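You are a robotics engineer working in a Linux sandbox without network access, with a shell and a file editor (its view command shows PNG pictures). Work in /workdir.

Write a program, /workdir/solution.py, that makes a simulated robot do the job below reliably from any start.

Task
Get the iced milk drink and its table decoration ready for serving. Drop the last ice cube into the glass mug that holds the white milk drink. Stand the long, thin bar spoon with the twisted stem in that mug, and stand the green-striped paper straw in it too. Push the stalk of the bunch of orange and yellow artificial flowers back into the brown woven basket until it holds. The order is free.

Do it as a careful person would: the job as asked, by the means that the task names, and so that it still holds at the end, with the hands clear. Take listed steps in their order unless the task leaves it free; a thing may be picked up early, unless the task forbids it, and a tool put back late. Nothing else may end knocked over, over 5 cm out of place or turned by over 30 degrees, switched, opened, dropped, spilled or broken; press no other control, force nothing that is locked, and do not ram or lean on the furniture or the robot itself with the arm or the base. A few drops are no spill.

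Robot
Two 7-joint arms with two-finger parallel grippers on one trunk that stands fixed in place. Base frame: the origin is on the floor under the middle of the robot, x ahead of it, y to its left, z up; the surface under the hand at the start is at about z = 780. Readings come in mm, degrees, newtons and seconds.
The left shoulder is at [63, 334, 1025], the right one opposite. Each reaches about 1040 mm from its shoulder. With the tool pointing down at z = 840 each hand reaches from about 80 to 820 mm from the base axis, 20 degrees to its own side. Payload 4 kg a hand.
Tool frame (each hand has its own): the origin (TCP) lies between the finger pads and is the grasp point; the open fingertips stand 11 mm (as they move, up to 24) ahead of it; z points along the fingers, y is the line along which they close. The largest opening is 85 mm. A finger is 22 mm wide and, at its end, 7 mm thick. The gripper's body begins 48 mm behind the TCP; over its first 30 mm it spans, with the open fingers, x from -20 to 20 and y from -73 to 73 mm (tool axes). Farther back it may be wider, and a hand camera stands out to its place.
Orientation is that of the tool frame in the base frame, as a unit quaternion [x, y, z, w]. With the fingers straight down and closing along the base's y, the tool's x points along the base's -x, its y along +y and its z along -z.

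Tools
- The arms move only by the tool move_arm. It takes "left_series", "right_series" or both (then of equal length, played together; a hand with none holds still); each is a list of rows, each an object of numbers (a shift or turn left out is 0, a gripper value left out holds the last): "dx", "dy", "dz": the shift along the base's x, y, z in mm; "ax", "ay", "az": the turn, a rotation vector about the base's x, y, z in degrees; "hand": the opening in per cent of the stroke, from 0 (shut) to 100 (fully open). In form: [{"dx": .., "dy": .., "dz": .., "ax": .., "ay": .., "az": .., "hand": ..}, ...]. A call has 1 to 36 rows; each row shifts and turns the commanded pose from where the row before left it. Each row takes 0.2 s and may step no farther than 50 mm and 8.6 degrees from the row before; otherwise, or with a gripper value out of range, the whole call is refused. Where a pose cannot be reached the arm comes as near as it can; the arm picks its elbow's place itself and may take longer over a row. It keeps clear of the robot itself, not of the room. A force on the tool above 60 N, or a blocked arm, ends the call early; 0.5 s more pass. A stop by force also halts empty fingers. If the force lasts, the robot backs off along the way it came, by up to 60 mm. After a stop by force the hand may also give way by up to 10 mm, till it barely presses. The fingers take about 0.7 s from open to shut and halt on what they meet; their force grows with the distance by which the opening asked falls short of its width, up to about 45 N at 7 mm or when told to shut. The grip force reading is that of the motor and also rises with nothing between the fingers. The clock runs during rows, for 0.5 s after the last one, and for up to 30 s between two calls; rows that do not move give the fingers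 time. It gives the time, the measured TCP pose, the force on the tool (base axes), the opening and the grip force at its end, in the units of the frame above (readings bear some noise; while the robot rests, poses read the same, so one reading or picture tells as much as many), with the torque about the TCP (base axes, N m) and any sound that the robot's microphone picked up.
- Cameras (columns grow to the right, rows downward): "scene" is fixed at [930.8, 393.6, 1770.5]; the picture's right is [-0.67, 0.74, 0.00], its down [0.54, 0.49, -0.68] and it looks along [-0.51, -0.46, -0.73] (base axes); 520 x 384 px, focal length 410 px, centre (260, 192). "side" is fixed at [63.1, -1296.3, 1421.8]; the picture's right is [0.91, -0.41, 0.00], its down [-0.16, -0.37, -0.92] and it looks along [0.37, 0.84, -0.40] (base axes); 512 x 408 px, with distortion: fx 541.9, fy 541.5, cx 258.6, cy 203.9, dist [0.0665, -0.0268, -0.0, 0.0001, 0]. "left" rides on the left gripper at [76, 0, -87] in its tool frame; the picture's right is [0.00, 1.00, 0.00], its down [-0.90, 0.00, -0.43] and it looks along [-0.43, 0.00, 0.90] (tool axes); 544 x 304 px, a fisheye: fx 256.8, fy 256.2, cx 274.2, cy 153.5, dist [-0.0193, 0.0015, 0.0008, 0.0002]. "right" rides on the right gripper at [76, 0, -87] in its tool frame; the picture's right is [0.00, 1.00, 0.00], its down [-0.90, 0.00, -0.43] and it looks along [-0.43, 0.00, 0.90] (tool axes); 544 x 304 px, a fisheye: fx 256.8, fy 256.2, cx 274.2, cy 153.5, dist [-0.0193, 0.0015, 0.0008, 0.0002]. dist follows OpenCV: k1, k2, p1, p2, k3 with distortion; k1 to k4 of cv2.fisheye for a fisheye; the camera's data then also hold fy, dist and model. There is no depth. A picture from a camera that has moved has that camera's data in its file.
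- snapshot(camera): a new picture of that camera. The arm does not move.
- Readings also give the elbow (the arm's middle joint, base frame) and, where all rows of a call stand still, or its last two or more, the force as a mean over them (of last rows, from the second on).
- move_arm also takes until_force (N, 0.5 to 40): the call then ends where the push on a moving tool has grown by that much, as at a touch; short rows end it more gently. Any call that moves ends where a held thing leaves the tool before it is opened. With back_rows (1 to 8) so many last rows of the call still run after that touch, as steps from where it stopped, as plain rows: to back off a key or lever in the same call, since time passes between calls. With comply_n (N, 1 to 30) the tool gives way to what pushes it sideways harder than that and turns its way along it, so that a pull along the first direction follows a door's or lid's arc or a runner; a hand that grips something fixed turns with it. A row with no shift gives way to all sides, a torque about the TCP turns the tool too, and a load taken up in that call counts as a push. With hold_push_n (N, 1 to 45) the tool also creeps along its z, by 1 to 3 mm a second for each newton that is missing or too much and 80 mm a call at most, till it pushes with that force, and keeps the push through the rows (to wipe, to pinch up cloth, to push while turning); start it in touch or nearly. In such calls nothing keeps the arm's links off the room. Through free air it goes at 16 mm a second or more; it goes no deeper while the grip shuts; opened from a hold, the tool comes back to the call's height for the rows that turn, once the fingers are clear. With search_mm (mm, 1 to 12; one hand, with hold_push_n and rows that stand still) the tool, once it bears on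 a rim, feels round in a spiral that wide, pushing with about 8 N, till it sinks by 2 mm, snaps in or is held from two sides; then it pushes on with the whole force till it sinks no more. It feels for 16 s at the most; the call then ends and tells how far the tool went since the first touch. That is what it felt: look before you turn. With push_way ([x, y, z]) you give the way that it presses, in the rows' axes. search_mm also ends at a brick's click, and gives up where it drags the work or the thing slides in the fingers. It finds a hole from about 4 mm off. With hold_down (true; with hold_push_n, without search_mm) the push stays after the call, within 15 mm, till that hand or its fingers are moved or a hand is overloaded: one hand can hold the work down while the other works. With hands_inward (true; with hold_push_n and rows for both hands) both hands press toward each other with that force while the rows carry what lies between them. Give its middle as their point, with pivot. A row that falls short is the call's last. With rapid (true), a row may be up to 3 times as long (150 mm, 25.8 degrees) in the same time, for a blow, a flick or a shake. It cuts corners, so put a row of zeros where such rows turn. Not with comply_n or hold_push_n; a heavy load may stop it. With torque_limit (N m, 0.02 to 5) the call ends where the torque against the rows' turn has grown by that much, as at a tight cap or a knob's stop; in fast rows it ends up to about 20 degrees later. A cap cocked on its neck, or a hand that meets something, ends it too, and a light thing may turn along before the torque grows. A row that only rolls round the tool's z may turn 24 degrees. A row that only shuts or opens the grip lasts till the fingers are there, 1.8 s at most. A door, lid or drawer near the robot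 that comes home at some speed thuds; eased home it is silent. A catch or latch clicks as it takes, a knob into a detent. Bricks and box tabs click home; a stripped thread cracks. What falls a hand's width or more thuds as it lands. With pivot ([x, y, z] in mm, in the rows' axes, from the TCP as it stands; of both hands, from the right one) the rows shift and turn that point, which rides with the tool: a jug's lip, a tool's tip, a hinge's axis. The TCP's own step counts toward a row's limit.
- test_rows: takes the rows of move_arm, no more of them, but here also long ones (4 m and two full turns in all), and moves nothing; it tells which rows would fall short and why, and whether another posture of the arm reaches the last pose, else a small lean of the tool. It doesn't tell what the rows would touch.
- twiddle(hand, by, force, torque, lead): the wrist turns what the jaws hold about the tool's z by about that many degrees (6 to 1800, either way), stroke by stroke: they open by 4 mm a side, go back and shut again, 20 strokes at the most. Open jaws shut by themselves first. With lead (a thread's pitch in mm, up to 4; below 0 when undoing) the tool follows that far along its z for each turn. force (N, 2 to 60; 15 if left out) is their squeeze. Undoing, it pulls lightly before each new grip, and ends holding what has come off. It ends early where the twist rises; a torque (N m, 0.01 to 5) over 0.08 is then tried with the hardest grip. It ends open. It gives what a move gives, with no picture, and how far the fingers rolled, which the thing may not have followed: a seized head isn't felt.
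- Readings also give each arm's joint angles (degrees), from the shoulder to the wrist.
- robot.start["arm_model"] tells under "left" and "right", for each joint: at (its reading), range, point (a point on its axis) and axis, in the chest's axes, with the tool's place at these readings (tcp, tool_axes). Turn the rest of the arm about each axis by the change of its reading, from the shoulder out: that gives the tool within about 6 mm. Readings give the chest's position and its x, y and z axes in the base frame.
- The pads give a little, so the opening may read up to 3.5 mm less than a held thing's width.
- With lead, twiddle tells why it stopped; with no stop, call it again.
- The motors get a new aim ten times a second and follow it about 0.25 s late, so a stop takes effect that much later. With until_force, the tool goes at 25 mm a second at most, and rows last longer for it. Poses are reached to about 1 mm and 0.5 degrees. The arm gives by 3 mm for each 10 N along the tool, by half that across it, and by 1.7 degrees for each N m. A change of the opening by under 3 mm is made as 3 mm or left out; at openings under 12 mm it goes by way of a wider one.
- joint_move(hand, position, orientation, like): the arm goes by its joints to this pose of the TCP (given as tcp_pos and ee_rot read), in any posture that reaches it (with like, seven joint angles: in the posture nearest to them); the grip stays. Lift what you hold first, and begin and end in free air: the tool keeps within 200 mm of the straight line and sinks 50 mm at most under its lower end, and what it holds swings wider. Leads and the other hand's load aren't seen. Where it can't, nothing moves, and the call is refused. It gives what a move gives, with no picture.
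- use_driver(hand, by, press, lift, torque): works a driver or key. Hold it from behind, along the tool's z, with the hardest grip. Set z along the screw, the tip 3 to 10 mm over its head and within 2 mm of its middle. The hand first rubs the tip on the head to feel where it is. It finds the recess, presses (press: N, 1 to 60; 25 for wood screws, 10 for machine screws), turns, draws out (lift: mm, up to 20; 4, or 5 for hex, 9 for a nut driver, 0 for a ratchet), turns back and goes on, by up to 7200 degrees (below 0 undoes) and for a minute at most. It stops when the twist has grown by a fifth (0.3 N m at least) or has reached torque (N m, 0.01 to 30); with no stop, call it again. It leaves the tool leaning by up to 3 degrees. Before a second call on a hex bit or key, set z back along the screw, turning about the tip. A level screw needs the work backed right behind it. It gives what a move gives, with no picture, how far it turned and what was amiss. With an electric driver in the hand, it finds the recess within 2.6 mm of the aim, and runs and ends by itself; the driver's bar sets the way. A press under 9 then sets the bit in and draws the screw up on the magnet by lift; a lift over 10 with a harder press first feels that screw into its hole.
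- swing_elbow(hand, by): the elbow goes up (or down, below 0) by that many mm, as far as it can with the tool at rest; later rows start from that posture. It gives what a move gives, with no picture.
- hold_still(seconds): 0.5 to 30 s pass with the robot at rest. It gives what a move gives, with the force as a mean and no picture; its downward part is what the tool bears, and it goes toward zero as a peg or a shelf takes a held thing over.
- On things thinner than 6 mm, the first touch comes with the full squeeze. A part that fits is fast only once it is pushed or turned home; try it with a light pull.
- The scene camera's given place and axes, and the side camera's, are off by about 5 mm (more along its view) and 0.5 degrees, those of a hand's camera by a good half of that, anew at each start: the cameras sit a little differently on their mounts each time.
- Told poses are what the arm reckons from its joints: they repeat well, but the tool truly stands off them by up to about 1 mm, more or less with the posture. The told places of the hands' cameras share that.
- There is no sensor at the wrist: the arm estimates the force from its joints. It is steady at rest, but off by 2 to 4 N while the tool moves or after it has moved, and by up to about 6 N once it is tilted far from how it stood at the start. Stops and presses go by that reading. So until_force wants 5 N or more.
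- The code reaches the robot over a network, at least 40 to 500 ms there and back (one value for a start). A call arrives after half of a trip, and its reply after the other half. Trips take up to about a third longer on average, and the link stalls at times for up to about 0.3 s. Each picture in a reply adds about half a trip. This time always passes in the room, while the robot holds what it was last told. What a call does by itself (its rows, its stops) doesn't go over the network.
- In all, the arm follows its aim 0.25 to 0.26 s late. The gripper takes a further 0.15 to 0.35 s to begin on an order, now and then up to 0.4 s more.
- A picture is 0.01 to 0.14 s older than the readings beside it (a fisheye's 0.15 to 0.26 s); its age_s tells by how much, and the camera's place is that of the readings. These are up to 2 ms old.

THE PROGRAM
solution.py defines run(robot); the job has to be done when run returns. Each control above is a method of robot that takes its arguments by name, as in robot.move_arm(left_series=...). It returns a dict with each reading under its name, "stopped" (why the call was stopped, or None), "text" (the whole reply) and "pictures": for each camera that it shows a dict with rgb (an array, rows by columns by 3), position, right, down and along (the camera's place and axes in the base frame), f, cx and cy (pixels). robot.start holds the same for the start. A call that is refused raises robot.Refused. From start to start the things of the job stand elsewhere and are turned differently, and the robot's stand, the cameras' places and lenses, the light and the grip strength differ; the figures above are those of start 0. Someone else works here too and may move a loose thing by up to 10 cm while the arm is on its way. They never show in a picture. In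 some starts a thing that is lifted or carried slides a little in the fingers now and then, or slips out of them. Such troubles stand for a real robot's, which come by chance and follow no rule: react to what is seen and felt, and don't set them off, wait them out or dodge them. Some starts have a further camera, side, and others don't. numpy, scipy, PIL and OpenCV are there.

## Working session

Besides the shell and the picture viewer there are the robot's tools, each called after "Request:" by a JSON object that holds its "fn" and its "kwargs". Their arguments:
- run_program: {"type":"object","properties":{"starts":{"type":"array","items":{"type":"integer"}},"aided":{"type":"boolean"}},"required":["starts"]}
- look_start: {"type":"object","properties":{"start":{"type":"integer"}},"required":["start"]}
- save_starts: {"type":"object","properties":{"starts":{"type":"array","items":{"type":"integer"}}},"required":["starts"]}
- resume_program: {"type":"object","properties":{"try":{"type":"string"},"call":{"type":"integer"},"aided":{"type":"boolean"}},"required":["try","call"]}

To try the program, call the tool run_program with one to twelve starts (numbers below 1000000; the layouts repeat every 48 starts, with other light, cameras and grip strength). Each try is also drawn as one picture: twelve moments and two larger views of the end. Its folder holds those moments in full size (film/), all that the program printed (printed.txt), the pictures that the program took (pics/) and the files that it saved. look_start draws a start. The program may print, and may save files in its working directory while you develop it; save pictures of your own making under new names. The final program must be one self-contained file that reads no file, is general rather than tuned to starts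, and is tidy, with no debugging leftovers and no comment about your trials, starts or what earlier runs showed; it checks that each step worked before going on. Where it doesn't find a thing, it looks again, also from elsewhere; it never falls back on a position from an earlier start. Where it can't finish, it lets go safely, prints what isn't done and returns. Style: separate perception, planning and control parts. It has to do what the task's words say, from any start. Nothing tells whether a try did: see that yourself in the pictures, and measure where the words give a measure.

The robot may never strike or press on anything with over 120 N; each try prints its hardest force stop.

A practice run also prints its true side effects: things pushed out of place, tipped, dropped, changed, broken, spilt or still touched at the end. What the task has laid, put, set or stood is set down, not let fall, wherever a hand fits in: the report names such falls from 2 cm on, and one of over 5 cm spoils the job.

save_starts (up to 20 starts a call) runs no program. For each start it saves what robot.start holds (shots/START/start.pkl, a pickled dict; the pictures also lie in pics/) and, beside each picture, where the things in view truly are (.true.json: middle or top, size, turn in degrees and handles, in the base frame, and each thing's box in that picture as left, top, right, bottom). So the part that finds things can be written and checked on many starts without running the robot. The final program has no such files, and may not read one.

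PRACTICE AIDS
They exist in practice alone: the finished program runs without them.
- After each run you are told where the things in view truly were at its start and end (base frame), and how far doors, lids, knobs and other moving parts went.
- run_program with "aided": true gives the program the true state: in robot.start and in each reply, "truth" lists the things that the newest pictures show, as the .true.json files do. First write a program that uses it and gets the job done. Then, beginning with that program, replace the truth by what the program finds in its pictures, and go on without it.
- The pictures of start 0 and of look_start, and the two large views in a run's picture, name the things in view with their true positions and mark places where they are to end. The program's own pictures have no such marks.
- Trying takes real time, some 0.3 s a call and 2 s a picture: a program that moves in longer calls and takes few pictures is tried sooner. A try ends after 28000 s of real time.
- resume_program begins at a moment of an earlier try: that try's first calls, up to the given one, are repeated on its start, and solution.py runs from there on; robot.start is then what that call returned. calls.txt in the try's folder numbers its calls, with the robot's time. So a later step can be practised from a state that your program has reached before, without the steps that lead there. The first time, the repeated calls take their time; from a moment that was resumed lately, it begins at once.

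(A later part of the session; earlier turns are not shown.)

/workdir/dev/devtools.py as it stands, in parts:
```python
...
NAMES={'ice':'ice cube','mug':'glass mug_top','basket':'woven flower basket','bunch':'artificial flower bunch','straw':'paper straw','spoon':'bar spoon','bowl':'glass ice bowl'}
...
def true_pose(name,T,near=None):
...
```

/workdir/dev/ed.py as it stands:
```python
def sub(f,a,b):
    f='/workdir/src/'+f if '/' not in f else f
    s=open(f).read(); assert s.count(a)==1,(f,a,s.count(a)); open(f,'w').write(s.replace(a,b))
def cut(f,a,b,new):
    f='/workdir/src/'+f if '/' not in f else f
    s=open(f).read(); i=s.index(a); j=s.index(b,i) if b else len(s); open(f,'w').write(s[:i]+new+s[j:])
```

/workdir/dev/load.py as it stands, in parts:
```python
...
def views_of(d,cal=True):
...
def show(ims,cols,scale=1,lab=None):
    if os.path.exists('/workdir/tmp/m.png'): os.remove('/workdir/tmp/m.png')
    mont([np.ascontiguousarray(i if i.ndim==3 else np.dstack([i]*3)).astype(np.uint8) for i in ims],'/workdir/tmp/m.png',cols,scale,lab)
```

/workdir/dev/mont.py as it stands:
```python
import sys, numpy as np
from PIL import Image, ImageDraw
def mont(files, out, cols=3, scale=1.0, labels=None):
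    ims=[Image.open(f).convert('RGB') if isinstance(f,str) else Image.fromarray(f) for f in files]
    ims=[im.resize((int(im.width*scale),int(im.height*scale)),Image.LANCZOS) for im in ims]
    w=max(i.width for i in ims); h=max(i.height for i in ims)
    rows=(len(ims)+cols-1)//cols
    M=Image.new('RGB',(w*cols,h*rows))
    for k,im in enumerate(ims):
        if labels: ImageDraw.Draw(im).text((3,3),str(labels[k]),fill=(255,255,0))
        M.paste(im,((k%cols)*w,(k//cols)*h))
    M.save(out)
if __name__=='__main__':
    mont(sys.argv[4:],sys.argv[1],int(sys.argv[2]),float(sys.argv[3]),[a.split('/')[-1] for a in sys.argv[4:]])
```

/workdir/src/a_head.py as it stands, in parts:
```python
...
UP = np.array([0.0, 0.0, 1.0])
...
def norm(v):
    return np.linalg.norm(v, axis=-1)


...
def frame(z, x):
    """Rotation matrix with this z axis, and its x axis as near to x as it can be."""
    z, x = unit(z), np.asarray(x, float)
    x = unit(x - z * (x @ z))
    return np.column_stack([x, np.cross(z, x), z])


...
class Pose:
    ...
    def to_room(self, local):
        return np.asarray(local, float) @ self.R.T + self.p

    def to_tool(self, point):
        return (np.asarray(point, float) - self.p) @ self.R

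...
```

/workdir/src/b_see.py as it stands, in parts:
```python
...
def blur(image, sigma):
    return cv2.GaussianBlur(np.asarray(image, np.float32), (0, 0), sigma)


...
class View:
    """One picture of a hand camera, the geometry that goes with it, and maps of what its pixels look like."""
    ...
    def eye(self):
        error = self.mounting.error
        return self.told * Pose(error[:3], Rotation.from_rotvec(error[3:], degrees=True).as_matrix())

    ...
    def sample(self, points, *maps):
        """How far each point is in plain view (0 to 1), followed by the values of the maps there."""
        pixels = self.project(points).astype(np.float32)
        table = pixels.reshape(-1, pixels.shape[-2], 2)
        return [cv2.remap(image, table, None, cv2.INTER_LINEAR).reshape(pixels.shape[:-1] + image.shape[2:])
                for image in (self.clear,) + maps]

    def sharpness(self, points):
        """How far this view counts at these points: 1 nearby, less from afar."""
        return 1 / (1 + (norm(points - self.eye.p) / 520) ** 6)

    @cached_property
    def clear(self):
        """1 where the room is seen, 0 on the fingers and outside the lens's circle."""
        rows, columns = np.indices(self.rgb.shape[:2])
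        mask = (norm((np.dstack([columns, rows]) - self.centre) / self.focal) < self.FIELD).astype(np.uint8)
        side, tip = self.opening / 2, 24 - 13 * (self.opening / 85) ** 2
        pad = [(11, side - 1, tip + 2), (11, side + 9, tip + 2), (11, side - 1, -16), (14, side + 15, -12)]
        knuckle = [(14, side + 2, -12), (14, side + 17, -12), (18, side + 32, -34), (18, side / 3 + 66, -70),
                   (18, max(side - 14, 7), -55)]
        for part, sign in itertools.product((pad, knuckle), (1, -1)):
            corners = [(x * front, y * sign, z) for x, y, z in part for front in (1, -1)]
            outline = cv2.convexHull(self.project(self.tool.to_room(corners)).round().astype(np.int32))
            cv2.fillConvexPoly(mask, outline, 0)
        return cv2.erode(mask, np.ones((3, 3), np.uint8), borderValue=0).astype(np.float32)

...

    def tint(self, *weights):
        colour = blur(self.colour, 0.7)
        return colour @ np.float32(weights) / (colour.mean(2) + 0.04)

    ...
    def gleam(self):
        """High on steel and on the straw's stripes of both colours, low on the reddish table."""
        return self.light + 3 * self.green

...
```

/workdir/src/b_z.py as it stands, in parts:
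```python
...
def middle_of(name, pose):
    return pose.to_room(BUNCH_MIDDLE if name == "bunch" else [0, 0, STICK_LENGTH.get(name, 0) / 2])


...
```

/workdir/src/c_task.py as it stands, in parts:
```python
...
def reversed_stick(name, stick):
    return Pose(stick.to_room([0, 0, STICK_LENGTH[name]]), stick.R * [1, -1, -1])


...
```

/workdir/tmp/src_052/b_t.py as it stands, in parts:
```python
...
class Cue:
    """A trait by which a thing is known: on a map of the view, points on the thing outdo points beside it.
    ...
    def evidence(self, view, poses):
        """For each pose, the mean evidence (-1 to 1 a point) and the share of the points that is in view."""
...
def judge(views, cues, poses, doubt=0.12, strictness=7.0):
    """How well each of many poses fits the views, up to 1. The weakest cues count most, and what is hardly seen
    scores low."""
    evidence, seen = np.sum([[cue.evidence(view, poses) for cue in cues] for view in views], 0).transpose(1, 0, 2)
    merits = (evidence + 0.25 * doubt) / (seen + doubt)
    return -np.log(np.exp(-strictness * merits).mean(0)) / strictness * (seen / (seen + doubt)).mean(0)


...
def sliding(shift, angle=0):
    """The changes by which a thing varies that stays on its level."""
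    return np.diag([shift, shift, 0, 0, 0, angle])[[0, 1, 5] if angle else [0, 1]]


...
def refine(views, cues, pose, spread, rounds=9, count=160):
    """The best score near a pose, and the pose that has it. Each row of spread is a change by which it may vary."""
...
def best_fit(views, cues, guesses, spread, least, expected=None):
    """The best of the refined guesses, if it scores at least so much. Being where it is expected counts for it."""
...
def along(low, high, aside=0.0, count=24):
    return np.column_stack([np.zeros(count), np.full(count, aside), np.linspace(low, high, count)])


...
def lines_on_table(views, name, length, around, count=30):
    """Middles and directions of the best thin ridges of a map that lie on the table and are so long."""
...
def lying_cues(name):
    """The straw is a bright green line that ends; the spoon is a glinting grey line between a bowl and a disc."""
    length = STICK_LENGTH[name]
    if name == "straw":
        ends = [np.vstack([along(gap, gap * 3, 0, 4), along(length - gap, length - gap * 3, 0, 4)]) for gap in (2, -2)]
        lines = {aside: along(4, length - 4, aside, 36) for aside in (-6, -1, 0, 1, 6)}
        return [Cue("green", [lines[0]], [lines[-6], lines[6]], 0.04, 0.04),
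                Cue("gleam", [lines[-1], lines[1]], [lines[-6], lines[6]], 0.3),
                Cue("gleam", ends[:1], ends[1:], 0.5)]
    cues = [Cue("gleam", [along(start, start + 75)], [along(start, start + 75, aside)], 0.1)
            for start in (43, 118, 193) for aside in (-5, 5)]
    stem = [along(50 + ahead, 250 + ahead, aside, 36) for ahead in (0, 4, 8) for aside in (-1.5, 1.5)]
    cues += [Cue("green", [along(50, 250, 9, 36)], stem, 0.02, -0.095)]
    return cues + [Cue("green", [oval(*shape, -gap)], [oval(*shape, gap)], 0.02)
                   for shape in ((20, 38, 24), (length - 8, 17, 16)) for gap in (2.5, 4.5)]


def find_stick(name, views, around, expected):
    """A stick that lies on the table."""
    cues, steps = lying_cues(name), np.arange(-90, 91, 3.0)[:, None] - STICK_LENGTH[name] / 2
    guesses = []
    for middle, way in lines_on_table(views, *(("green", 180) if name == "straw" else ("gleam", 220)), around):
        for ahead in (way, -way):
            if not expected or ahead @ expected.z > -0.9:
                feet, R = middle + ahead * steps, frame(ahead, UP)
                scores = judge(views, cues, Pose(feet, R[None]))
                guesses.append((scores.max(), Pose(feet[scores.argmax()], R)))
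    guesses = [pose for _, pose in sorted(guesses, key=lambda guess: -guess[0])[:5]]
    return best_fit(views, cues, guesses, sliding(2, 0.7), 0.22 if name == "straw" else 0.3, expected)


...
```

```bash
cd /workdir; cat dev/load.py; cat > dev/evspoon.py <<'E'
"""evspoon.py GLOB: each cue's merit at the spoon's true place, in the survey"""
exec(open('/workdir/dev/load.py').read())
np.set_printoptions(precision=2,suppress=True,linewidth=200)
for d in sorted(glob.glob('/workdir/runs/'+sys.argv[1])):
    V=[v for v in views_of(d) if v.tag=='survey']; T={}
    for v in V: T.update(v.truth)
    p=true_pose('spoon',T); cues=lying_cues('spoon')
    s,p=refine(V,cues,p,sliding(1,0.3))
    ev,seen=np.sum([[c.evidence(v,p[None]) for c in cues] for v in V],0).transpose(1,0,2)
    print(d[14:],np.round(middle_of('spoon',p)[:2]),'%.2f'%s,((ev+.03)/(seen+.12)).ravel(),'%.1f'%seen.mean())
E
python3 dev/evspoon.py '05[35]*'
```

```text
import glob,sys
sys.path.insert(0,'/workdir/dev')
for f in sorted(glob.glob('/workdir/src/*.py')): exec(compile(open(f).read(),f,'exec'))
exec(open('/workdir/dev/devtools.py').read())
np.set_printoptions(precision=3,suppress=True,linewidth=200)
def start(n): return pickle.load(open(f'/workdir/shots/{n}/start.pkl','rb'))

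from mont import mont
RUNS=sorted(glob.glob('/workdir/runs/046_*')+glob.glob('/workdir/runs/047_*'))
def views_of(d,cal=True):
    out=[]; M={h:Mounting() for h in HANDS}
    for k,e in enumerate(pickle.load(open(d+'/log.pkl','rb'))):
        v=View(e['picture'],Pose(*e['tool']),e['opening'],M[e['hand']])
        v.tag,v.hand,v.truth,v.k,v.reading=e['tag'],e['hand'],e['truth'],k,e['reading']; out.append(v)
    if cal:
        f=d+'/cal.pkl'
        if not os.path.exists(f):
            for h in HANDS: calibrate([v for v in out if v.hand==h and v.tag=='survey'][:4])
            pickle.dump({h:(M[h].error,M[h].cast) for h in HANDS},open(f,'wb'))
        for h,(e,c) in pickle.load(open(f,'rb')).items(): M[h].error,M[h].cast=e,c
    return out
def show(ims,cols,scale=1,lab=None):
    if os.path.exists('/workdir/tmp/m.png'): os.remove('/workdir/tmp/m.png')
    mont([np.ascontiguousarray(i if i.ndim==3 else np.dstack([i]*3)).astype(np.uint8) for i in ims],'/workdir/tmp/m.png',cols,scale,lab)
053_start104 [ 376. -302.] 0.42 [0.41 0.35 0.63 0.49 0.42 0.25 0.74 0.56 0.64 0.54 0.64] 2.3
053_start105 [ 436. -292.] 0.56 [0.71 0.77 0.63 0.71 0.58 0.58 0.74 0.43 0.52 0.53 0.62] 2.4
053_start113 [ 335. -448.] 0.47 [0.57 0.75 0.5  0.75 0.33 0.66 0.74 0.56 0.65 0.38 0.45] 1.8
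053_start114 [ 554. -442.] 0.47 [0.63 0.57 0.49 0.44 0.43 0.53 0.68 0.54 0.62 0.5  0.59] 1.2
053_start115 [ 339. -454.] 0.52 [0.76 0.59 0.7  0.46 0.52 0.41 0.73 0.51 0.59 0.56 0.64] 1.7
053_start116 [ 387. -176.] 0.36 [0.44 0.24 0.44 0.23 0.45 0.31 0.74 0.37 0.46 0.46 0.54] 2.6
053_start117 [392. -89.] 0.27 [0.4  0.09 0.28 0.16 0.35 0.4  0.76 0.25 0.34 0.42 0.52] 2.9
053_start118 [ 380. -297.] 0.55 [0.6  0.54 0.71 0.64 0.75 0.68 0.75 0.53 0.63 0.43 0.5 ] 2.3
053_start120 [ 398. -298.] 0.52 [0.58 0.46 0.57 0.52 0.59 0.48 0.74 0.5  0.59 0.58 0.65] 2.4
053_start131 [ 402. -258.] 0.50 [0.6  0.44 0.57 0.55 0.54 0.5  0.75 0.39 0.48 0.6  0.69] 2.5
055_start124 [ 388. -375.] 0.60 [0.68 0.66 0.75 0.69 0.72 0.62 0.74 0.56 0.63 0.51 0.61] 2.0
055_start125 [ 339. -196.] 0.39 [0.42 0.2  0.51 0.41 0.63 0.43 0.75 0.36 0.44 0.5  0.58] 2.5
055_start126 [ 328. -301.] 0.47 [0.61 0.77 0.59 0.74 0.36 0.55 0.71 0.49 0.57 0.35 0.43] 2.3
055_start127 [ 407. -122.] 0.30 [0.33 0.32 0.19 0.32 0.33 0.39 0.75 0.18 0.23 0.52 0.62] 3.0
055_start128 [ 346. -410.] 0.45 [0.68 0.55 0.69 0.55 0.51 0.22 0.73 0.47 0.56 0.59 0.68] 1.9
055_start129 [ 395. -289.] 0.49 [0.64 0.48 0.64 0.52 0.66 0.59 0.73 0.35 0.43 0.47 0.56] 2.4
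055_start130 [ 353. -221.] 0.43 [0.59 0.74 0.53 0.64 0.25 0.47 0.75 0.38 0.48 0.38 0.47] 2.5
055_start132 [ 398. -337.] 0.60 [0.71 0.75 0.73 0.75 0.55 0.65 0.72 0.58 0.66 0.5  0.57] 2.3
055_start133 [ 317. -337.] 0.57 [0.68 0.74 0.67 0.76 0.56 0.65 0.73 0.46 0.51 0.56 0.62] 2.1
055_start134 [ 471. -430.] 0.54 [0.68 0.69 0.58 0.63 0.58 0.57 0.74 0.47 0.57 0.46 0.54] 2.2
055_start135 [ 409. -353.] 0.48 [0.63 0.62 0.7  0.64 0.75 0.65 0.72 0.54 0.62 0.3  0.37] 2.2
055_start136 [ 308. -253.] 0.27 [0.48 0.65 0.4  0.58 0.   0.29 0.74 0.52 0.63 0.29 0.4 ] 2.4
```

```bash
cd /workdir; cat > dev/showspoon.py <<'E'
exec(open('/workdir/dev/load.py').read())
ims=[];lab=[]
for r in sys.argv[1:]:
    V=views_of('/workdir/runs/'+r); T={}
    for v in V[:8]: T.update(v.truth)
    p=true_pose('spoon',T); cues=lying_cues('spoon'); n=0
    g=np.moveaxis(np.meshgrid(0,np.arange(-30,30,1.),np.arange(-30,320,1.),indexing='ij'),0,-1)[0]
    for v in V[:60]:
        if v.tag not in('survey','inspect','hover spoon','near spoon'): continue
        seen,rgb=v.sample(p.to_room(g),v.rgb)
        if seen.mean()<.6 or norm(v.eye.p-middle_of('spoon',p))>620: continue
        s,q=refine([v],cues,p,sliding(1,.3)); ims.append(rgb); lab.append(f'{r[-3:]} {v.k} {v.tag[:3]} {s:.2f}'); n+=1
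        if n==9: break
show(ims,3,1.3,lab)
E
python3 dev/showspoon.py 053_start117 055_start127 055_start136 055_start124
```

```text
(no output)
```

View /workdir/tmp/m.png

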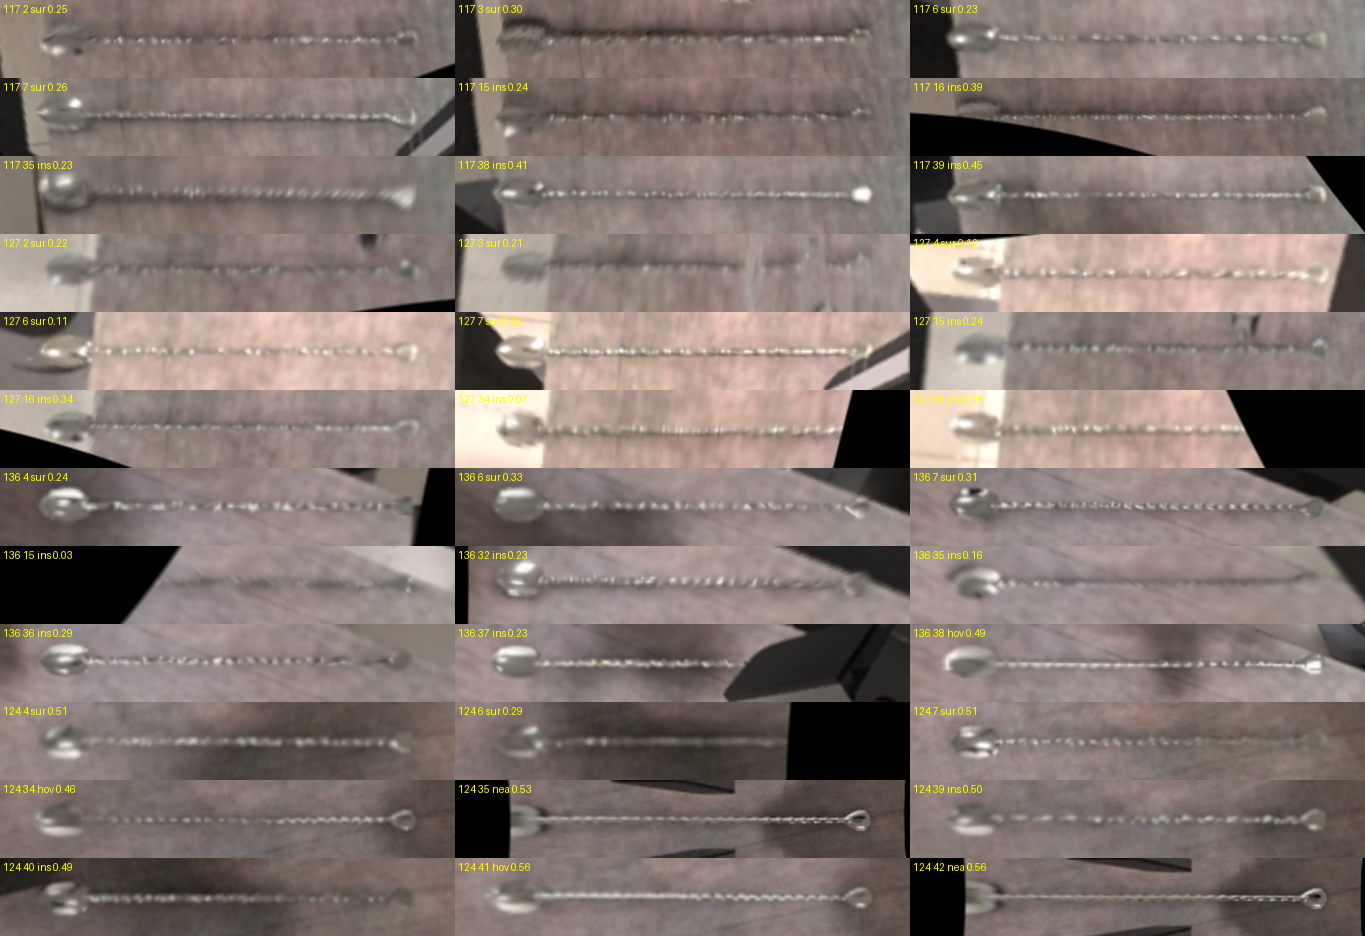

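```bash
cd /workdir; cat > dev/evsp2.py <<'E'
"""evsp2.py GLOB part: variants of the spoon's cues: score at the true place, reversed, and best elsewhere"""
exec(open('/workdir/dev/load.py').read())
def glint(self):
    d=blur(self.light,0.5)-blur(self.light,1.6)
    return np.log(np.sqrt(blur(d*d,1.1))+0.012)
View.glint=cached_property(glint); View.glint.__set_name__(View,'glint')
View.mix=cached_property(lambda s:s.gleam+0.15*s.glint); View.mix.__set_name__(View,'mix')
View.mix2=cached_property(lambda s:3*s.green+0.3*s.glint); View.mix2.__set_name__(View,'mix2')
old=lying_cues
def var(m,scale,aside,margin=0):
    c=old('spoon')
    return [Cue(m,[along(s,s+75)],[along(s,s+75,a)],scale,margin) for s in(43,118,193) for a in(-aside,aside)]+c[6:]
VAR={'old':old('spoon'),'thin':var('thin',.04,6),'glint':var('glint',.3,7),'mix':var('mix',.12,6),'mix2':var('mix2',.12,6)}
res=[]
for d in sorted(glob.glob('/workdir/runs/'+sys.argv[1]))[int(sys.argv[2])::2]:
    A=views_of(d); T={}; sets=[]
    for i,v in enumerate(A):
        T.update(v.truth)
        if v.tag=='at spoon': break
        if i==7: sets.append(('sur',A[:8],dict(T),None))
        if v.tag in('hover spoon','near spoon'): sets.append((v.tag[:3],[v],dict(T),1))
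        if v.tag=='inspect' and A[i-1].tag=='inspect' and i>20 and i%2 and NAMES['spoon'] in v.truth and len(sets)<4: sets.append(('ins',[A[i-1],v],dict(T),1))
    for kind,V,T,ar in sets:
        p=true_pose('spoon',T); mid=middle_of('spoon',p); lines=lines_on_table(V,'gleam',220,mid if ar else None)
        rank=next((i for i,(m,w) in enumerate(lines) if norm(np.cross(mid-m,w))<6 and abs(w@p.z)>.995),-1)
        s=f'{d[14:]} {kind} line{rank:3d}'; row={}
        for n,cues in VAR.items():
            t,q=refine(V,cues,p,sliding(2,.7),6,100); r,_=refine(V,cues,reversed_stick('spoon',p),sliding(2,.7),6,100)
            g=[]; steps=np.arange(-90,91,6.)[:,None]-145
            for i,(m,w) in enumerate(lines):
                if norm(np.cross(mid-m,w))<10 and abs(w@p.z)>.99: continue
                for a in(w,-w):
                    feet,R=m+a*steps,frame(a,UP); sc=judge(V,cues,Pose(feet,R[None])); g.append((sc.max(),Pose(feet[sc.argmax()],R)))
            f=max(refine(V,cues,q_,sliding(2,.7),6,100)[0] for _,q_ in sorted(g,key=lambda x:-x[0])[:2])
            e=p.to_tool(q.p); row[n]=(t,r,f,e[2],e[1]); s+=f' | {n} {t:.2f} {r:.2f} {f:.2f} {e[2]:3.0f}'
        res.append((d,kind,rank,row))
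        if row['old'][0]<.37: print(s,flush=True)
pickle.dump(res,open(f'/workdir/tmp/evsp{sys.argv[2]}.pkl','wb'))
E
(OMP_NUM_THREADS=1 timeout 560 python3 dev/evsp2.py '05[35]*' 0 > tmp/a0 2>&1 & OMP_NUM_THREADS=1 timeout 560 python3 dev/evsp2.py '05[35]*' 1 > tmp/a1 2>&1; wait); cat tmp/a0 tmp/a1
cat > dev/evsp3.py <<'E'
import pickle,numpy as np
R=sum((pickle.load(open(f'/workdir/tmp/evsp{i}.pkl','rb')) for i in(0,1)),[])
print('ranks',sorted(r[2] for r in R))
for kind in('sur','ins','hov','nea'):
    for n in R[0][3]:
        a=np.array([r[3][n] for r in R if r[1]==kind])
        print(kind,n,len(a),'true',np.sort(a[:,0])[:4].round(2),'med %.2f'%np.median(a[:,0]),'lead over reversed',np.sort(a[:,0]-a[:,1])[:2].round(2),'false',np.sort(a[:,2])[-3:].round(2),'along %.0f aside %.1f'%(np.abs(a[:,3]).max(),np.abs(a[:,4]).max()))
E
python3 dev/evsp3.py
```

```text
053_start113 ins line -1 | old 0.06 0.06 0.15   6 | thin 0.08 0.07 0.16  -3 | glint 0.08 0.07 0.14  -4 | mix 0.06 0.05 0.14   7 | mix2 0.07 0.07 0.16  -4
053_start113 ins line -1 | old 0.00 0.00 0.19  -1 | thin 0.00 0.00 0.17  -1 | glint 0.00 0.00 0.19  -1 | mix 0.00 0.00 0.18  -1 | mix2 0.00 0.00 0.18  -1
053_start115 ins line -1 | old 0.14 0.12 0.26  -2 | thin 0.39 0.29 0.25  -1 | glint 0.40 0.30 0.24  -1 | mix 0.27 0.21 0.30  -1 | mix2 0.39 0.29 0.24  -1
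053_start117 sur line 13 | old 0.27 0.23 0.26   1 | thin 0.34 0.27 0.28   2 | glint 0.45 0.35 0.23   1 | mix 0.38 0.30 0.28   1 | mix2 0.45 0.35 0.23   1
053_start117 ins line  0 | old 0.19 0.14 0.19  -0 | thin 0.18 0.14 0.20  -0 | glint 0.18 0.15 0.17  -0 | mix 0.19 0.14 0.19  -0 | mix2 0.18 0.15 0.16  -0
053_start117 ins line  1 | old 0.24 0.20 0.22   1 | thin 0.24 0.23 0.19   1 | glint 0.23 0.23 0.20   2 | mix 0.26 0.23 0.22   1 | mix2 0.22 0.21 0.21   2
053_start117 ins line  7 | old 0.13 0.13 0.27  -6 | thin 0.14 0.15 0.26   5 | glint 0.16 0.13 0.16   4 | mix 0.10 0.12 0.37  -7 | mix2 0.16 0.13 0.19   2
053_start120 ins line -1 | old 0.00 0.00 0.15   1 | thin 0.00 0.00 0.16   1 | glint 0.00 0.00 0.13   1 | mix 0.00 0.00 0.18   1 | mix2 0.00 0.00 0.14   1
053_start120 hov line  4 | old 0.33 0.25 0.23  -1 | thin 0.40 0.29 0.23   1 | glint 0.56 0.39 0.23  -1 | mix 0.50 0.35 0.25  -1 | mix2 0.55 0.38 0.23  -1
055_start124 ins line -1 | old 0.00 0.00 0.15  -0 | thin 0.00 0.00 0.15  -0 | glint 0.00 0.00 0.14  -0 | mix 0.00 0.00 0.15  -0 | mix2 0.00 0.00 0.12  -0
055_start126 ins line  5 | old 0.10 0.10 0.18  -3 | thin 0.10 0.10 0.16  -6 | glint 0.10 0.10 0.15  -2 | mix 0.10 0.10 0.19  -2 | mix2 0.10 0.10 0.15  -2
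055_start126 ins line -1 | old 0.08 0.08 0.25  -1 | thin 0.16 0.14 0.27  -1 | glint 0.15 0.14 0.26  -1 | mix 0.11 0.09 0.28  -2 | mix2 0.15 0.14 0.27  -1
055_start128 ins line -1 | old 0.14 0.13 0.24   1 | thin 0.23 0.21 0.16  -1 | glint 0.22 0.21 0.15  -1 | mix 0.20 0.19 0.26  -0 | mix2 0.22 0.21 0.19  -1
055_start130 ins line -1 | old 0.17 0.15 0.20   0 | thin 0.39 0.27 0.18   0 | glint 0.45 0.30 0.24  -1 | mix 0.32 0.26 0.21  -1 | mix2 0.45 0.30 0.15  -1
055_start130 nea line  1 | old 0.35 0.33 0.17   1 | thin 0.33 0.31 0.18   1 | glint 0.35 0.32 0.16   1 | mix 0.35 0.33 0.26   1 | mix2 0.35 0.33 0.18   1
055_start133 ins line  1 | old 0.35 0.22 0.19  -2 | thin 0.40 0.32 0.23   1 | glint 0.42 0.29 0.23   1 | mix 0.41 0.24 0.31  -1 | mix2 0.40 0.26 0.22   1
055_start135 ins line  1 | old 0.26 0.28 0.19  -4 | thin 0.27 0.25 0.19   4 | glint 0.24 0.25 0.18   1 | mix 0.25 0.27 0.20  -4 | mix2 0.25 0.27 0.18  -1
055_start135 hov line  0 | old 0.30 0.25 0.25  -9 | thin 0.33 0.26 0.23 -13 | glint 0.37 0.30 0.22 -13 | mix 0.31 0.29 0.25  -5 | mix2 0.38 0.27 0.21 -13
053_start105 ins line -1 | old 0.00 0.00 0.17   0 | thin 0.00 0.00 0.17   0 | glint 0.00 0.00 0.16   0 | mix 0.00 0.00 0.18   0 | mix2 0.00 0.00 0.15   0
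053_start105 ins line -1 | old 0.00 0.00 0.22   0 | thin 0.00 0.00 0.20   0 | glint 0.00 0.00 0.19   0 | mix 0.00 0.00 0.21   0 | mix2 0.00 0.00 0.19   0
053_start114 ins line -1 | old 0.00 0.00 0.19   0 | thin 0.00 0.00 0.19   0 | glint 0.00 0.00 0.18   0 | mix 0.00 0.00 0.22   0 | mix2 0.00 0.00 0.17   0
053_start116 sur line  6 | old 0.35 0.29 0.24   0 | thin 0.46 0.33 0.27  -0 | glint 0.54 0.39 0.23   0 | mix 0.48 0.37 0.24   1 | mix2 0.53 0.39 0.23   0
053_start116 ins line -1 | old 0.00 0.00 0.19   0 | thin 0.00 0.00 0.17   0 | glint 0.00 0.00 0.14   0 | mix 0.00 0.00 0.23   0 | mix2 0.00 0.00 0.14   0
053_start116 ins line -1 | old 0.00 0.00 0.17   0 | thin 0.00 0.00 0.15   0 | glint 0.00 0.00 0.17   0 | mix 0.00 0.00 0.18   0 | mix2 0.00 0.00 0.13   0
053_start116 ins line -1 | old 0.00 0.00 0.20   0 | thin 0.00 0.00 0.19   0 | glint 0.00 0.00 0.17   0 | mix 0.00 0.00 0.20   0 | mix2 0.00 0.00 0.18   0
053_start118 ins line -1 | old 0.00 0.00 0.16  -1 | thin 0.00 0.00 0.16  -1 | glint 0.00 0.00 0.17  -1 | mix 0.00 0.00 0.18  -1 | mix2 0.00 0.00 0.16  -1
053_start118 ins line -1 | old 0.00 0.00 0.19  -1 | thin 0.00 0.00 0.22  -1 | glint 0.00 0.00 0.16  -1 | mix 0.00 0.00 0.20  -1 | mix2 0.00 0.00 0.18  -1
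053_start131 ins line  1 | old 0.26 0.26 0.17  -5 | thin 0.33 0.29 0.18   2 | glint 0.33 0.29 0.19  -0 | mix 0.31 0.29 0.18  -1 | mix2 0.32 0.29 0.17  -0
053_start131 nea line  1 | old 0.24 0.14 0.18  -0 | thin 0.24 0.14 0.13  -0 | glint 0.25 0.14 0.23   0 | mix 0.25 0.14 0.24  -0 | mix2 0.25 0.14 0.12  -0
055_start125 ins line  2 | old 0.21 0.16 0.19   1 | thin 0.41 0.36 0.15   1 | glint 0.44 0.37 0.17  -1 | mix 0.38 0.27 0.21  -2 | mix2 0.43 0.36 0.18  -1
055_start127 sur line  3 | old 0.30 0.22 0.24   0 | thin 0.30 0.22 0.29   1 | glint 0.39 0.28 0.30   1 | mix 0.37 0.26 0.30   1 | mix2 0.38 0.27 0.27   1
055_start127 ins line -1 | old 0.06 0.04 0.23   8 | thin 0.05 0.04 0.23   7 | glint 0.06 0.04 0.21   7 | mix 0.06 0.04 0.23   7 | mix2 0.06 0.04 0.21   8
055_start127 ins line -1 | old 0.09 0.14 0.19   9 | thin 0.19 0.21 0.17  -5 | glint 0.17 0.21 0.17  -3 | mix 0.13 0.19 0.23  10 | mix2 0.17 0.19 0.16   8
055_start127 ins line  3 | old 0.20 0.20 0.19   1 | thin 0.27 0.26 0.20  -1 | glint 0.28 0.27 0.16  -1 | mix 0.25 0.25 0.23  -1 | mix2 0.28 0.26 0.18  -1
055_start127 hov line  0 | old 0.17 0.17 0.19   4 | thin 0.32 0.27 0.17  -1 | glint 0.32 0.31 0.17  -2 | mix 0.28 0.22 0.28   2 | mix2 0.32 0.30 0.15  -1
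055_start127 hov line  0 | old 0.25 0.20 0.19  -9 | thin 0.32 0.28 0.21  -9 | glint 0.35 0.28 0.24 -11 | mix 0.32 0.25 0.28  -9 | mix2 0.34 0.29 0.24 -10
055_start129 ins line -1 | old 0.10 0.08 0.19   2 | thin 0.15 0.10 0.18   4 | glint 0.14 0.10 0.23   4 | mix 0.13 0.09 0.20   2 | mix2 0.14 0.10 0.19   5
055_start132 ins line  8 | old 0.23 0.21 0.23  -3 | thin 0.43 0.32 0.24   1 | glint 0.47 0.35 0.25   2 | mix 0.36 0.28 0.23   3 | mix2 0.46 0.35 0.28   2
055_start132 nea line -1 | old 0.16 0.09 0.18   2 | thin 0.12 0.07 0.18   1 | glint 0.12 0.06 0.21   2 | mix 0.13 0.07 0.23   1 | mix2 0.11 0.06 0.20   2
055_start134 ins line -1 | old 0.00 0.00 0.14  -0 | thin 0.00 0.00 0.13  -0 | glint 0.00 0.00 0.18  -0 | mix 0.00 0.00 0.14  -0 | mix2 0.00 0.00 0.18  -0
055_start136 sur line  9 | old 0.27 0.27 0.27  -3 | thin 0.44 0.31 0.27  -1 | glint 0.53 0.36 0.21  -1 | mix 0.43 0.34 0.28  -2 | mix2 0.52 0.36 0.20  -1
055_start136 ins line -1 | old 0.23 0.17 0.27   2 | thin 0.38 0.33 0.28  -3 | glint 0.36 0.32 0.25  -4 | mix 0.32 0.27 0.27  -0 | mix2 0.35 0.32 0.17  -4
055_start136 ins line -1 | old 0.17 0.18 0.24  -5 | thin 0.29 0.29 0.29  -2 | glint 0.29 0.30 0.19  -2 | mix 0.26 0.26 0.25  -3 | mix2 0.28 0.29 0.20  -2
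055_start136 ins line  1 | old 0.33 0.25 0.24  -5 | thin 0.42 0.26 0.23  -3 | glint 0.45 0.27 0.25  -3 | mix 0.41 0.26 0.25  -5 | mix2 0.45 0.27 0.21  -3
ranks [-1, -1, -1, -1, -1, -1, -1, -1, -1, -1, -1, -1, -1, -1, -1, -1, -1, -1, -1, -1, -1, -1, -1, 0, 0, 0, 0, 0, 0, 0, 0, 0, 0, 0, 0, 0, 0, 0, 0, 0, 0, 0, 0, 0, 0, 0, 0, 0, 0, 0, 0, 0, 0, 0, 0, 0, 0, 0, 1, 1, 1, 1, 1, 1, 1, 1, 1, 1, 1, 1, 1, 1, 1, 1, 1, 1, 1, 1, 1, 1, 1, 1, 1, 1, 1, 1, 1, 1, 1, 1, 1, 1, 2, 3, 3, 3, 3, 4, 5, 6, 7, 8, 9, 13]
sur old 22 true [0.27 0.27 0.3  0.35] med 0.48 lead over reversed [0.   0.04] false [0.31 0.32 0.34] along 3 aside 3.3
sur thin 22 true [0.3  0.34 0.41 0.44] med 0.47 lead over reversed [0.07 0.07] false [0.32 0.33 0.35] along 2 aside 4.8
sur glint 22 true [0.39 0.45 0.49 0.51] med 0.55 lead over reversed [0.1 0.1] false [0.31 0.34 0.34] along 2 aside 3.1
sur mix 22 true [0.37 0.38 0.43 0.48] med 0.53 lead over reversed [0.08 0.09] false [0.35 0.35 0.36] along 2 aside 3.1
sur mix2 22 true [0.38 0.45 0.49 0.5 ] med 0.54 lead over reversed [0.1 0.1] false [0.31 0.32 0.35] along 2 aside 3.1
ins old 33 true [0. 0. 0. 0.] med 0.10 lead over reversed [-0.05 -0.02] false [0.26 0.27 0.27] along 9 aside 6.5
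ins thin 33 true [0. 0. 0. 0.] med 0.15 lead over reversed [-0.03 -0.01] false [0.27 0.28 0.29] along 7 aside 7.0
ins glint 33 true [0. 0. 0. 0.] med 0.15 lead over reversed [-0.04 -0.01] false [0.25 0.25 0.26] along 7 aside 6.8
ins mix 33 true [0. 0. 0. 0.] med 0.11 lead over reversed [-0.06 -0.02] false [0.3  0.31 0.37] along 10 aside 5.9
ins mix2 33 true [0. 0. 0. 0.] med 0.15 lead over reversed [-0.02 -0.02] false [0.24 0.27 0.28] along 8 aside 4.6
hov old 25 true [0.17 0.25 0.3  0.33] med 0.49 lead over reversed [-0.    0.05] false [0.27 0.27 0.28] along 9 aside 4.0
hov thin 25 true [0.27 0.32 0.32 0.33] med 0.48 lead over reversed [0.04 0.04] false [0.26 0.27 0.33] along 13 aside 4.2
hov glint 25 true [0.32 0.35 0.37 0.38] med 0.51 lead over reversed [0.02 0.05] false [0.3  0.31 0.32] along 13 aside 4.1
hov mix 25 true [0.28 0.31 0.32 0.38] med 0.51 lead over reversed [0.02 0.06] false [0.32 0.32 0.37] along 9 aside 4.1
hov mix2 25 true [0.32 0.34 0.37 0.38] med 0.51 lead over reversed [0.03 0.05] false [0.28 0.3  0.3 ] along 13 aside 4.1
nea old 24 true [0.16 0.24 0.35 0.38] med 0.51 lead over reversed [0.   0.01] false [0.29 0.29 0.31] along 4 aside 4.8
nea thin 24 true [0.12 0.24 0.33 0.37] med 0.49 lead over reversed [-0.    0.03] false [0.28 0.28 0.31] along 4 aside 5.1
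nea glint 24 true [0.12 0.25 0.35 0.42] med 0.53 lead over reversed [0.03 0.03] false [0.27 0.27 0.3 ] along 6 aside 5.5
nea mix 24 true [0.13 0.25 0.35 0.4 ] med 0.52 lead over reversed [0.02 0.02] false [0.3  0.31 0.33] along 5 aside 4.8
nea mix2 24 true [0.11 0.25 0.35 0.4 ] med 0.52 lead over reversed [0.02 0.02] false [0.27 0.28 0.3 ] along 5 aside 4.8
```

```bash
cd /workdir; python3 - <<'E'
exec(open('dev/ed.py').read())
sub('b_see.py','''    def tint(self, *weights):''','''    @cached_property
    def glint(self):
        """High where light and dark change from pixel to pixel, as on twisted steel."""
        detail = blur(self.light, 0.5) - blur(self.light, 1.6)
        return 0.3 * np.log(np.sqrt(blur(detail ** 2, 1.1)) + 0.012)

    def tint(self, *weights):''')
sub('b_see.py','"""High on steel and on the straw\'s stripes of both colours, low on the reddish table."""','"""High on the straw\'s stripes of both colours, low on the reddish table."""')
sub('b_t.py','''    cues = [Cue("gleam", [along(start, start + 75)], [along(start, start + 75, aside)], 0.1)
            for start in (43, 118, 193) for aside in (-5, 5)]''','''    cues = [Cue("glint", [along(start, start + 75)], [along(start, start + 75, aside)], 0.09)
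            for start in (43, 118, 193) for aside in (-7, 7)]''')
sub('b_t.py','else ("gleam", 220))','else ("glint", 220))')
E
cat > dev/evsp2.py <<'E'
"""evsp2.py GLOB part: the spoon finder on logged views"""
exec(open('/workdir/dev/load.py').read())
for d in sorted(glob.glob('/workdir/runs/'+sys.argv[1]))[int(sys.argv[2])::2]:
    A=views_of(d); T={}; sets=[]
    for i,v in enumerate(A):
        T.update(v.truth)
        if v.tag=='at spoon': break
        if i==7: sets.append(('sur',A[:8],dict(T),None))
        if v.tag in('hover spoon','near spoon'): sets.append((v.tag[:3],[v],dict(T),1))
    s=d[14:]
    for kind,V,T,ar in sets:
        p=true_pose('spoon',T); mid=middle_of('spoon',p); r=[]
        for m_ in('gleam','glint'):
            lines=lines_on_table(V,m_,220,mid if ar else None)
            r.append(next((i for i,(m,w) in enumerate(lines) if norm(np.cross(mid-m,w))<6 and abs(w@p.z)>.995),-1))
        f=find_stick('spoon',V,mid if ar else None,None)
        e=f and p.to_tool(f.to_room([0,0,212]))-[0,0,212]
        s+=f" | {kind} {r[0]}>{r[1]} {best_fit.fits[0][0]:.2f} "+('NONE' if f is None else f'{e[1]:.1f} {e[2]:.0f}')
    print(s,flush=True)
E
(OMP_NUM_THREADS=1 timeout 560 python3 dev/evsp2.py '05[345]*' 0 > tmp/a0 2>&1 & OMP_NUM_THREADS=1 timeout 560 python3 dev/evsp2.py '05[345]*' 1 > tmp/a1 2>&1; wait); cat tmp/a0 tmp/a1
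```

```text
053_start104 | sur 3>0 0.63 -0.3 0 | hov 0>1 0.56 -0.0 -0 | nea 0>0 0.55 0.3 -0
053_start113 | sur 1>1 0.52 2.8 -0 | hov 0>1 0.46 2.1 -4 | nea 0>0 0.47 1.0 -3
053_start115 | sur 1>0 0.60 -1.1 -1 | hov 1>0 0.59 -0.2 -2 | nea 0>0 0.57 0.1 -2
053_start117 | sur 13>0 0.45 -0.9 0 | hov 1>0 0.47 1.2 -0 | nea 1>0 0.46 3.1 1
053_start120 | sur 1>0 0.60 -1.5 -1 | hov 4>0 0.56 -0.9 -1 | nea 0>0 0.55 -0.8 -0
054_start104 | sur 3>0 0.63 -0.2 0 | hov 0>1 0.56 -0.1 -1 | nea 0>0 0.57 0.2 -1
054_start115 | sur 1>0 0.60 -1.5 -1 | hov 1>0 0.60 -1.0 -2 | nea 0>0 0.58 -0.4 -0
054_start119 | sur 1>0 0.64 -0.6 0 | hov 0>0 0.60 0.2 -1 | nea 0>0 0.59 0.6 0
054_start122 | sur 5>0 0.58 -0.1 -1 | hov 1>0 0.53 -0.8 -2 | nea 1>0 0.54 -0.6 -3
055_start124 | sur 1>0 0.58 -0.3 -0 | hov 0>0 0.54 -0.6 -2 | nea 0>0 0.53 -0.4 -1
055_start126 | sur 1>0 0.53 -1.0 -2 | hov 1>0 0.51 -0.7 -2 | nea 0>0 0.50 -0.7 -2
055_start128 | sur 1>0 0.59 -0.8 -1 | hov 0>0 0.57 -0.9 -1 | nea 0>0 0.53 -0.5 -0
055_start130 | sur 1>0 0.51 1.4 1 | hov 1>3 0.38 1.2 -8 | nea 1>0 0.35 2.0 1
055_start133 | sur 1>0 0.58 -0.6 -2 | hov 0>2 0.55 0.1 -1 | nea 0>0 0.59 0.7 -2
055_start135 | sur 1>0 0.49 -0.9 -1 | hov 0>0 0.41 -0.2 -116 | nea 0>0 0.44 2.0 -14
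053_start105 | sur 1>0 0.59 -1.3 -0 | hov 1>1 0.51 -0.8 -1 | nea 0>0 0.56 -0.5 -0
053_start114 | sur 1>2 0.55 -1.2 0 | hov 0>0 0.59 -1.1 -1 | nea 0>0 0.56 -0.9 -1
053_start116 | sur 6>0 0.54 -1.0 0 | hov 1>0 0.50 -0.6 0 | nea 1>0 0.51 -1.2 -1
053_start118 | sur 1>0 0.56 -2.3 -1 | hov 0>0 0.49 -2.0 -3 | nea 0>0 0.49 -2.0 -3
053_start131 | sur 1>0 0.56 -0.8 0 | hov 1>0 0.53 0.3 3 | nea 1>3 0.28 NONE | hov 0>0 0.57 -1.0 -0 | nea 1>0 0.57 -0.3 -0
054_start112 | sur 2>0 0.56 -1.4 -3 | hov 1>2 0.53 -1.3 -2 | nea 0>0 0.58 -0.7 -1
054_start116 | sur 4>1 0.54 -0.6 -0 | hov 1>0 0.48 -0.2 -1 | nea 1>0 0.47 -0.6 -3
054_start121 | sur 2>4 0.48 -1.2 -0 | hov 1>0 0.33 -0.1 1 | nea 1>0 0.30 0.3 -66
054_start123 | sur 1>0 0.46 0.2 -1 | hov 0>1 0.38 -0.8 -58 | nea 0>0 0.41 0.0 -91
055_start125 | sur 3>0 0.54 -0.3 -1 | hov 0>0 0.54 -0.3 -1 | nea 0>0 0.52 -1.2 -2
055_start127 | sur 3>3 0.39 -1.0 1 | hov 0>0 0.33 2.5 -110 | hov 0>0 0.35 0.1 -11 | nea 0>0 0.55 0.3 1
055_start129 | sur 1>0 0.52 -1.2 0 | hov 1>0 0.50 -0.5 2 | nea 0>0 0.46 -0.3 1
055_start132 | sur 1>0 0.62 1.4 -0 | hov 0>0 0.58 2.3 -3 | nea -1>6 0.29 NONE | hov 0>1 0.58 3.0 -3 | nea 0>0 0.57 3.9 -1
055_start134 | sur 1>0 0.55 1.2 -2 | hov 0>0 0.50 0.9 -4 | nea 0>0 0.53 0.3 -2
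055_start136 | sur 9>0 0.53 -0.7 -1 | hov 0>1 0.51 1.1 -2 | nea 0>0 0.47 0.1 0
```

```bash
cd /workdir; python3 - <<'E'
exec(open('dev/ed.py').read())
sub('b_t.py','''    stem = [along(50 + ahead''','''    cues += [Cue("glint", [along(length - 42, length - 12)], [along(length + 7, length + 37)], 0.09)]
    stem = [along(50 + ahead''')
E
cat > dev/evsp2.py <<'E'
"""evsp2.py GLOB part: the spoon finder on logged views"""
exec(open('/workdir/dev/load.py').read())
for d in sorted(glob.glob('/workdir/runs/'+sys.argv[1]))[int(sys.argv[2])::2]:
    A=views_of(d); T={}; sets=[]
    for i,v in enumerate(A):
        T.update(v.truth)
        if v.tag=='at spoon': break
        if i==7: sets.append(('sur',A[:8],dict(T),None))
        if v.tag in('hover spoon','near spoon'): sets.append((v.tag[:3],[v],dict(T),1))
    s=d[14:]; prev=None
    for kind,V,T,ar in sets:
        p=true_pose('spoon',T); mid=middle_of('spoon',p)
        f=find_stick('spoon',V,mid if ar else None,prev); prev=f or prev
        e=f and p.to_tool(f.to_room([0,0,212]))-[0,0,212]
        s+=f" | {kind} "+' '.join(f'{x[0]:.2f}' for x in best_fit.fits[:3])+(' NONE' if f is None else f' ({e[1]:.1f} {e[2]:.0f})')
    print(s,flush=True)
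E
(OMP_NUM_THREADS=1 timeout 560 python3 dev/evsp2.py '05[345]*' 0 > tmp/a0 2>&1 & OMP_NUM_THREADS=1 timeout 560 python3 dev/evsp2.py '05[345]*' 1 > tmp/a1 2>&1; wait); cat tmp/a0 tmp/a1
```

```text
053_start104 | sur 0.59 0.43 0.24 (-0.1 -0) | hov 0.57 0.57 0.32 (-0.1 -0) | nea 0.56 0.55 0.28 (0.3 -0)
053_start113 | sur 0.50 0.37 0.28 (2.5 -1) | hov 0.47 0.47 0.24 (2.1 -4) | nea 0.47 0.47 0.23 (1.0 -3)
053_start115 | sur 0.61 0.43 0.27 (-1.2 -1) | hov 0.60 0.60 0.25 (-0.2 -2) | nea 0.57 0.57 0.27 (0.0 -2)
053_start117 | sur 0.46 0.31 0.24 (-0.9 0) | hov 0.48 0.48 0.28 (1.1 -0) | nea 0.47 0.46 0.23 (3.1 1)
053_start120 | sur 0.60 0.44 0.35 (-1.5 -1) | hov 0.57 0.57 0.24 (-0.9 -1) | nea 0.54 0.54 0.24 (-0.8 -1)
054_start104 | sur 0.55 0.43 0.26 (0.4 0) | hov 0.57 0.57 0.32 (-0.2 -1) | nea 0.58 0.58 0.31 (0.2 -1)
054_start115 | sur 0.60 0.43 0.27 (-1.7 -1) | hov 0.61 0.61 0.26 (-1.0 -2) | nea 0.58 0.58 0.27 (-0.4 -0)
054_start119 | sur 0.64 0.44 0.25 (-0.6 0) | hov 0.61 0.61 0.31 (0.1 -1) | nea 0.59 0.59 0.25 (0.5 0)
054_start122 | sur 0.59 0.34 0.31 (-0.1 -1) | hov 0.54 0.54 0.30 (-0.8 -2) | nea 0.54 0.54 0.22 (-0.6 -3)
055_start124 | sur 0.58 0.46 0.29 (-0.3 -0) | hov 0.55 0.55 0.24 (-0.6 -2) | nea 0.54 0.54 0.29 (-0.4 -1)
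055_start126 | sur 0.53 0.35 0.32 (-1.0 -2) | hov 0.52 0.52 0.31 (-0.7 -2) | nea 0.50 0.50 0.31 (-0.7 -2)
055_start128 | sur 0.59 0.46 0.29 (-0.8 -1) | hov 0.58 0.58 0.26 (-0.9 -1) | nea 0.53 0.53 0.31 (-1.3 -1)
055_start130 | sur 0.52 0.37 0.32 (1.5 1) | hov 0.39 0.39 0.32 (1.2 -9) | nea 0.35 0.33 0.25 (2.0 1)
055_start133 | sur 0.59 0.41 0.30 (-0.5 -2) | hov 0.56 0.56 0.31 (0.1 -1) | nea 0.59 0.59 0.29 (0.7 -2)
055_start135 | sur 0.50 0.40 0.31 (-0.9 -1) | hov 0.39 0.38 0.26 (1.0 -13) | nea 0.44 0.44 0.27 (2.0 -14)
053_start105 | sur 0.60 0.44 0.34 (-1.3 -0) | hov 0.52 0.52 0.31 (-0.9 -1) | nea 0.57 0.57 0.30 (-1.4 -2)
053_start114 | sur 0.55 0.45 0.28 (-1.2 0) | hov 0.60 0.60 0.29 (-1.1 -1) | nea 0.57 0.57 0.33 (-0.9 -1)
053_start116 | sur 0.55 0.40 0.33 (-1.0 0) | hov 0.51 0.51 0.27 (-0.6 -0) | nea 0.51 0.51 0.26 (-1.2 -1)
053_start118 | sur 0.56 0.41 0.31 (-2.3 -2) | hov 0.50 0.50 0.34 (-2.5 -4) | nea 0.50 0.50 0.30 (-2.0 -3)
053_start131 | sur 0.56 0.36 0.29 (-0.7 0) | hov 0.53 0.53 0.29 (0.3 3) | nea 0.26 0.26 0.23 NONE | hov 0.58 0.25 0.22 (-1.0 -0) | nea 0.57 0.57 0.30 (-0.3 -0)
054_start112 | sur 0.57 0.38 0.23 (-1.4 -3) | hov 0.54 0.54 0.26 (-1.2 -2) | nea 0.58 0.58 0.23 (-0.7 -2)
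054_start116 | sur 0.55 0.40 0.34 (-0.6 -0) | hov 0.49 0.49 0.27 (-0.2 -1) | nea 0.48 0.48 0.23 (-0.6 -3)
054_start121 | sur 0.48 0.36 0.29 (-1.0 -1) | hov 0.34 0.34 0.24 (-0.1 1) | nea 0.29 0.29 0.24 (-0.8 -0)
054_start123 | sur 0.45 0.36 0.26 (0.2 -0) | hov 0.34 0.33 0.31 (0.5 1) | nea 0.38 0.33 0.24 (-0.5 9)
055_start125 | sur 0.55 0.35 0.26 (-0.3 -1) | hov 0.55 0.55 0.24 (-0.2 -1) | nea 0.53 0.53 0.26 (-1.3 -2)
055_start127 | sur 0.40 0.31 0.29 (-1.0 1) | hov 0.33 0.33 0.27 (1.0 -3) | hov 0.36 0.35 0.26 (0.2 -11) | nea 0.56 0.29 0.21 (0.3 1)
055_start129 | sur 0.53 0.38 0.25 (-1.2 0) | hov 0.51 0.51 0.27 (-0.5 2) | nea 0.47 0.47 0.27 (-0.3 1)
055_start132 | sur 0.61 0.42 0.26 (1.4 -1) | hov 0.58 0.58 0.26 (2.3 -3) | nea 0.23 0.22 0.22 NONE | hov 0.58 0.23 0.22 (3.0 -3) | nea 0.57 0.57 0.27 (3.9 -1)
055_start134 | sur 0.55 0.40 0.32 (1.2 -2) | hov 0.51 0.51 0.27 (0.8 -4) | nea 0.54 0.54 0.27 (0.9 -2)
055_start136 | sur 0.49 0.41 0.24 (-0.5 -1) | hov 0.42 0.42 0.25 (0.4 -1) | nea 0.47 0.47 0.24 (0.8 -2)
```

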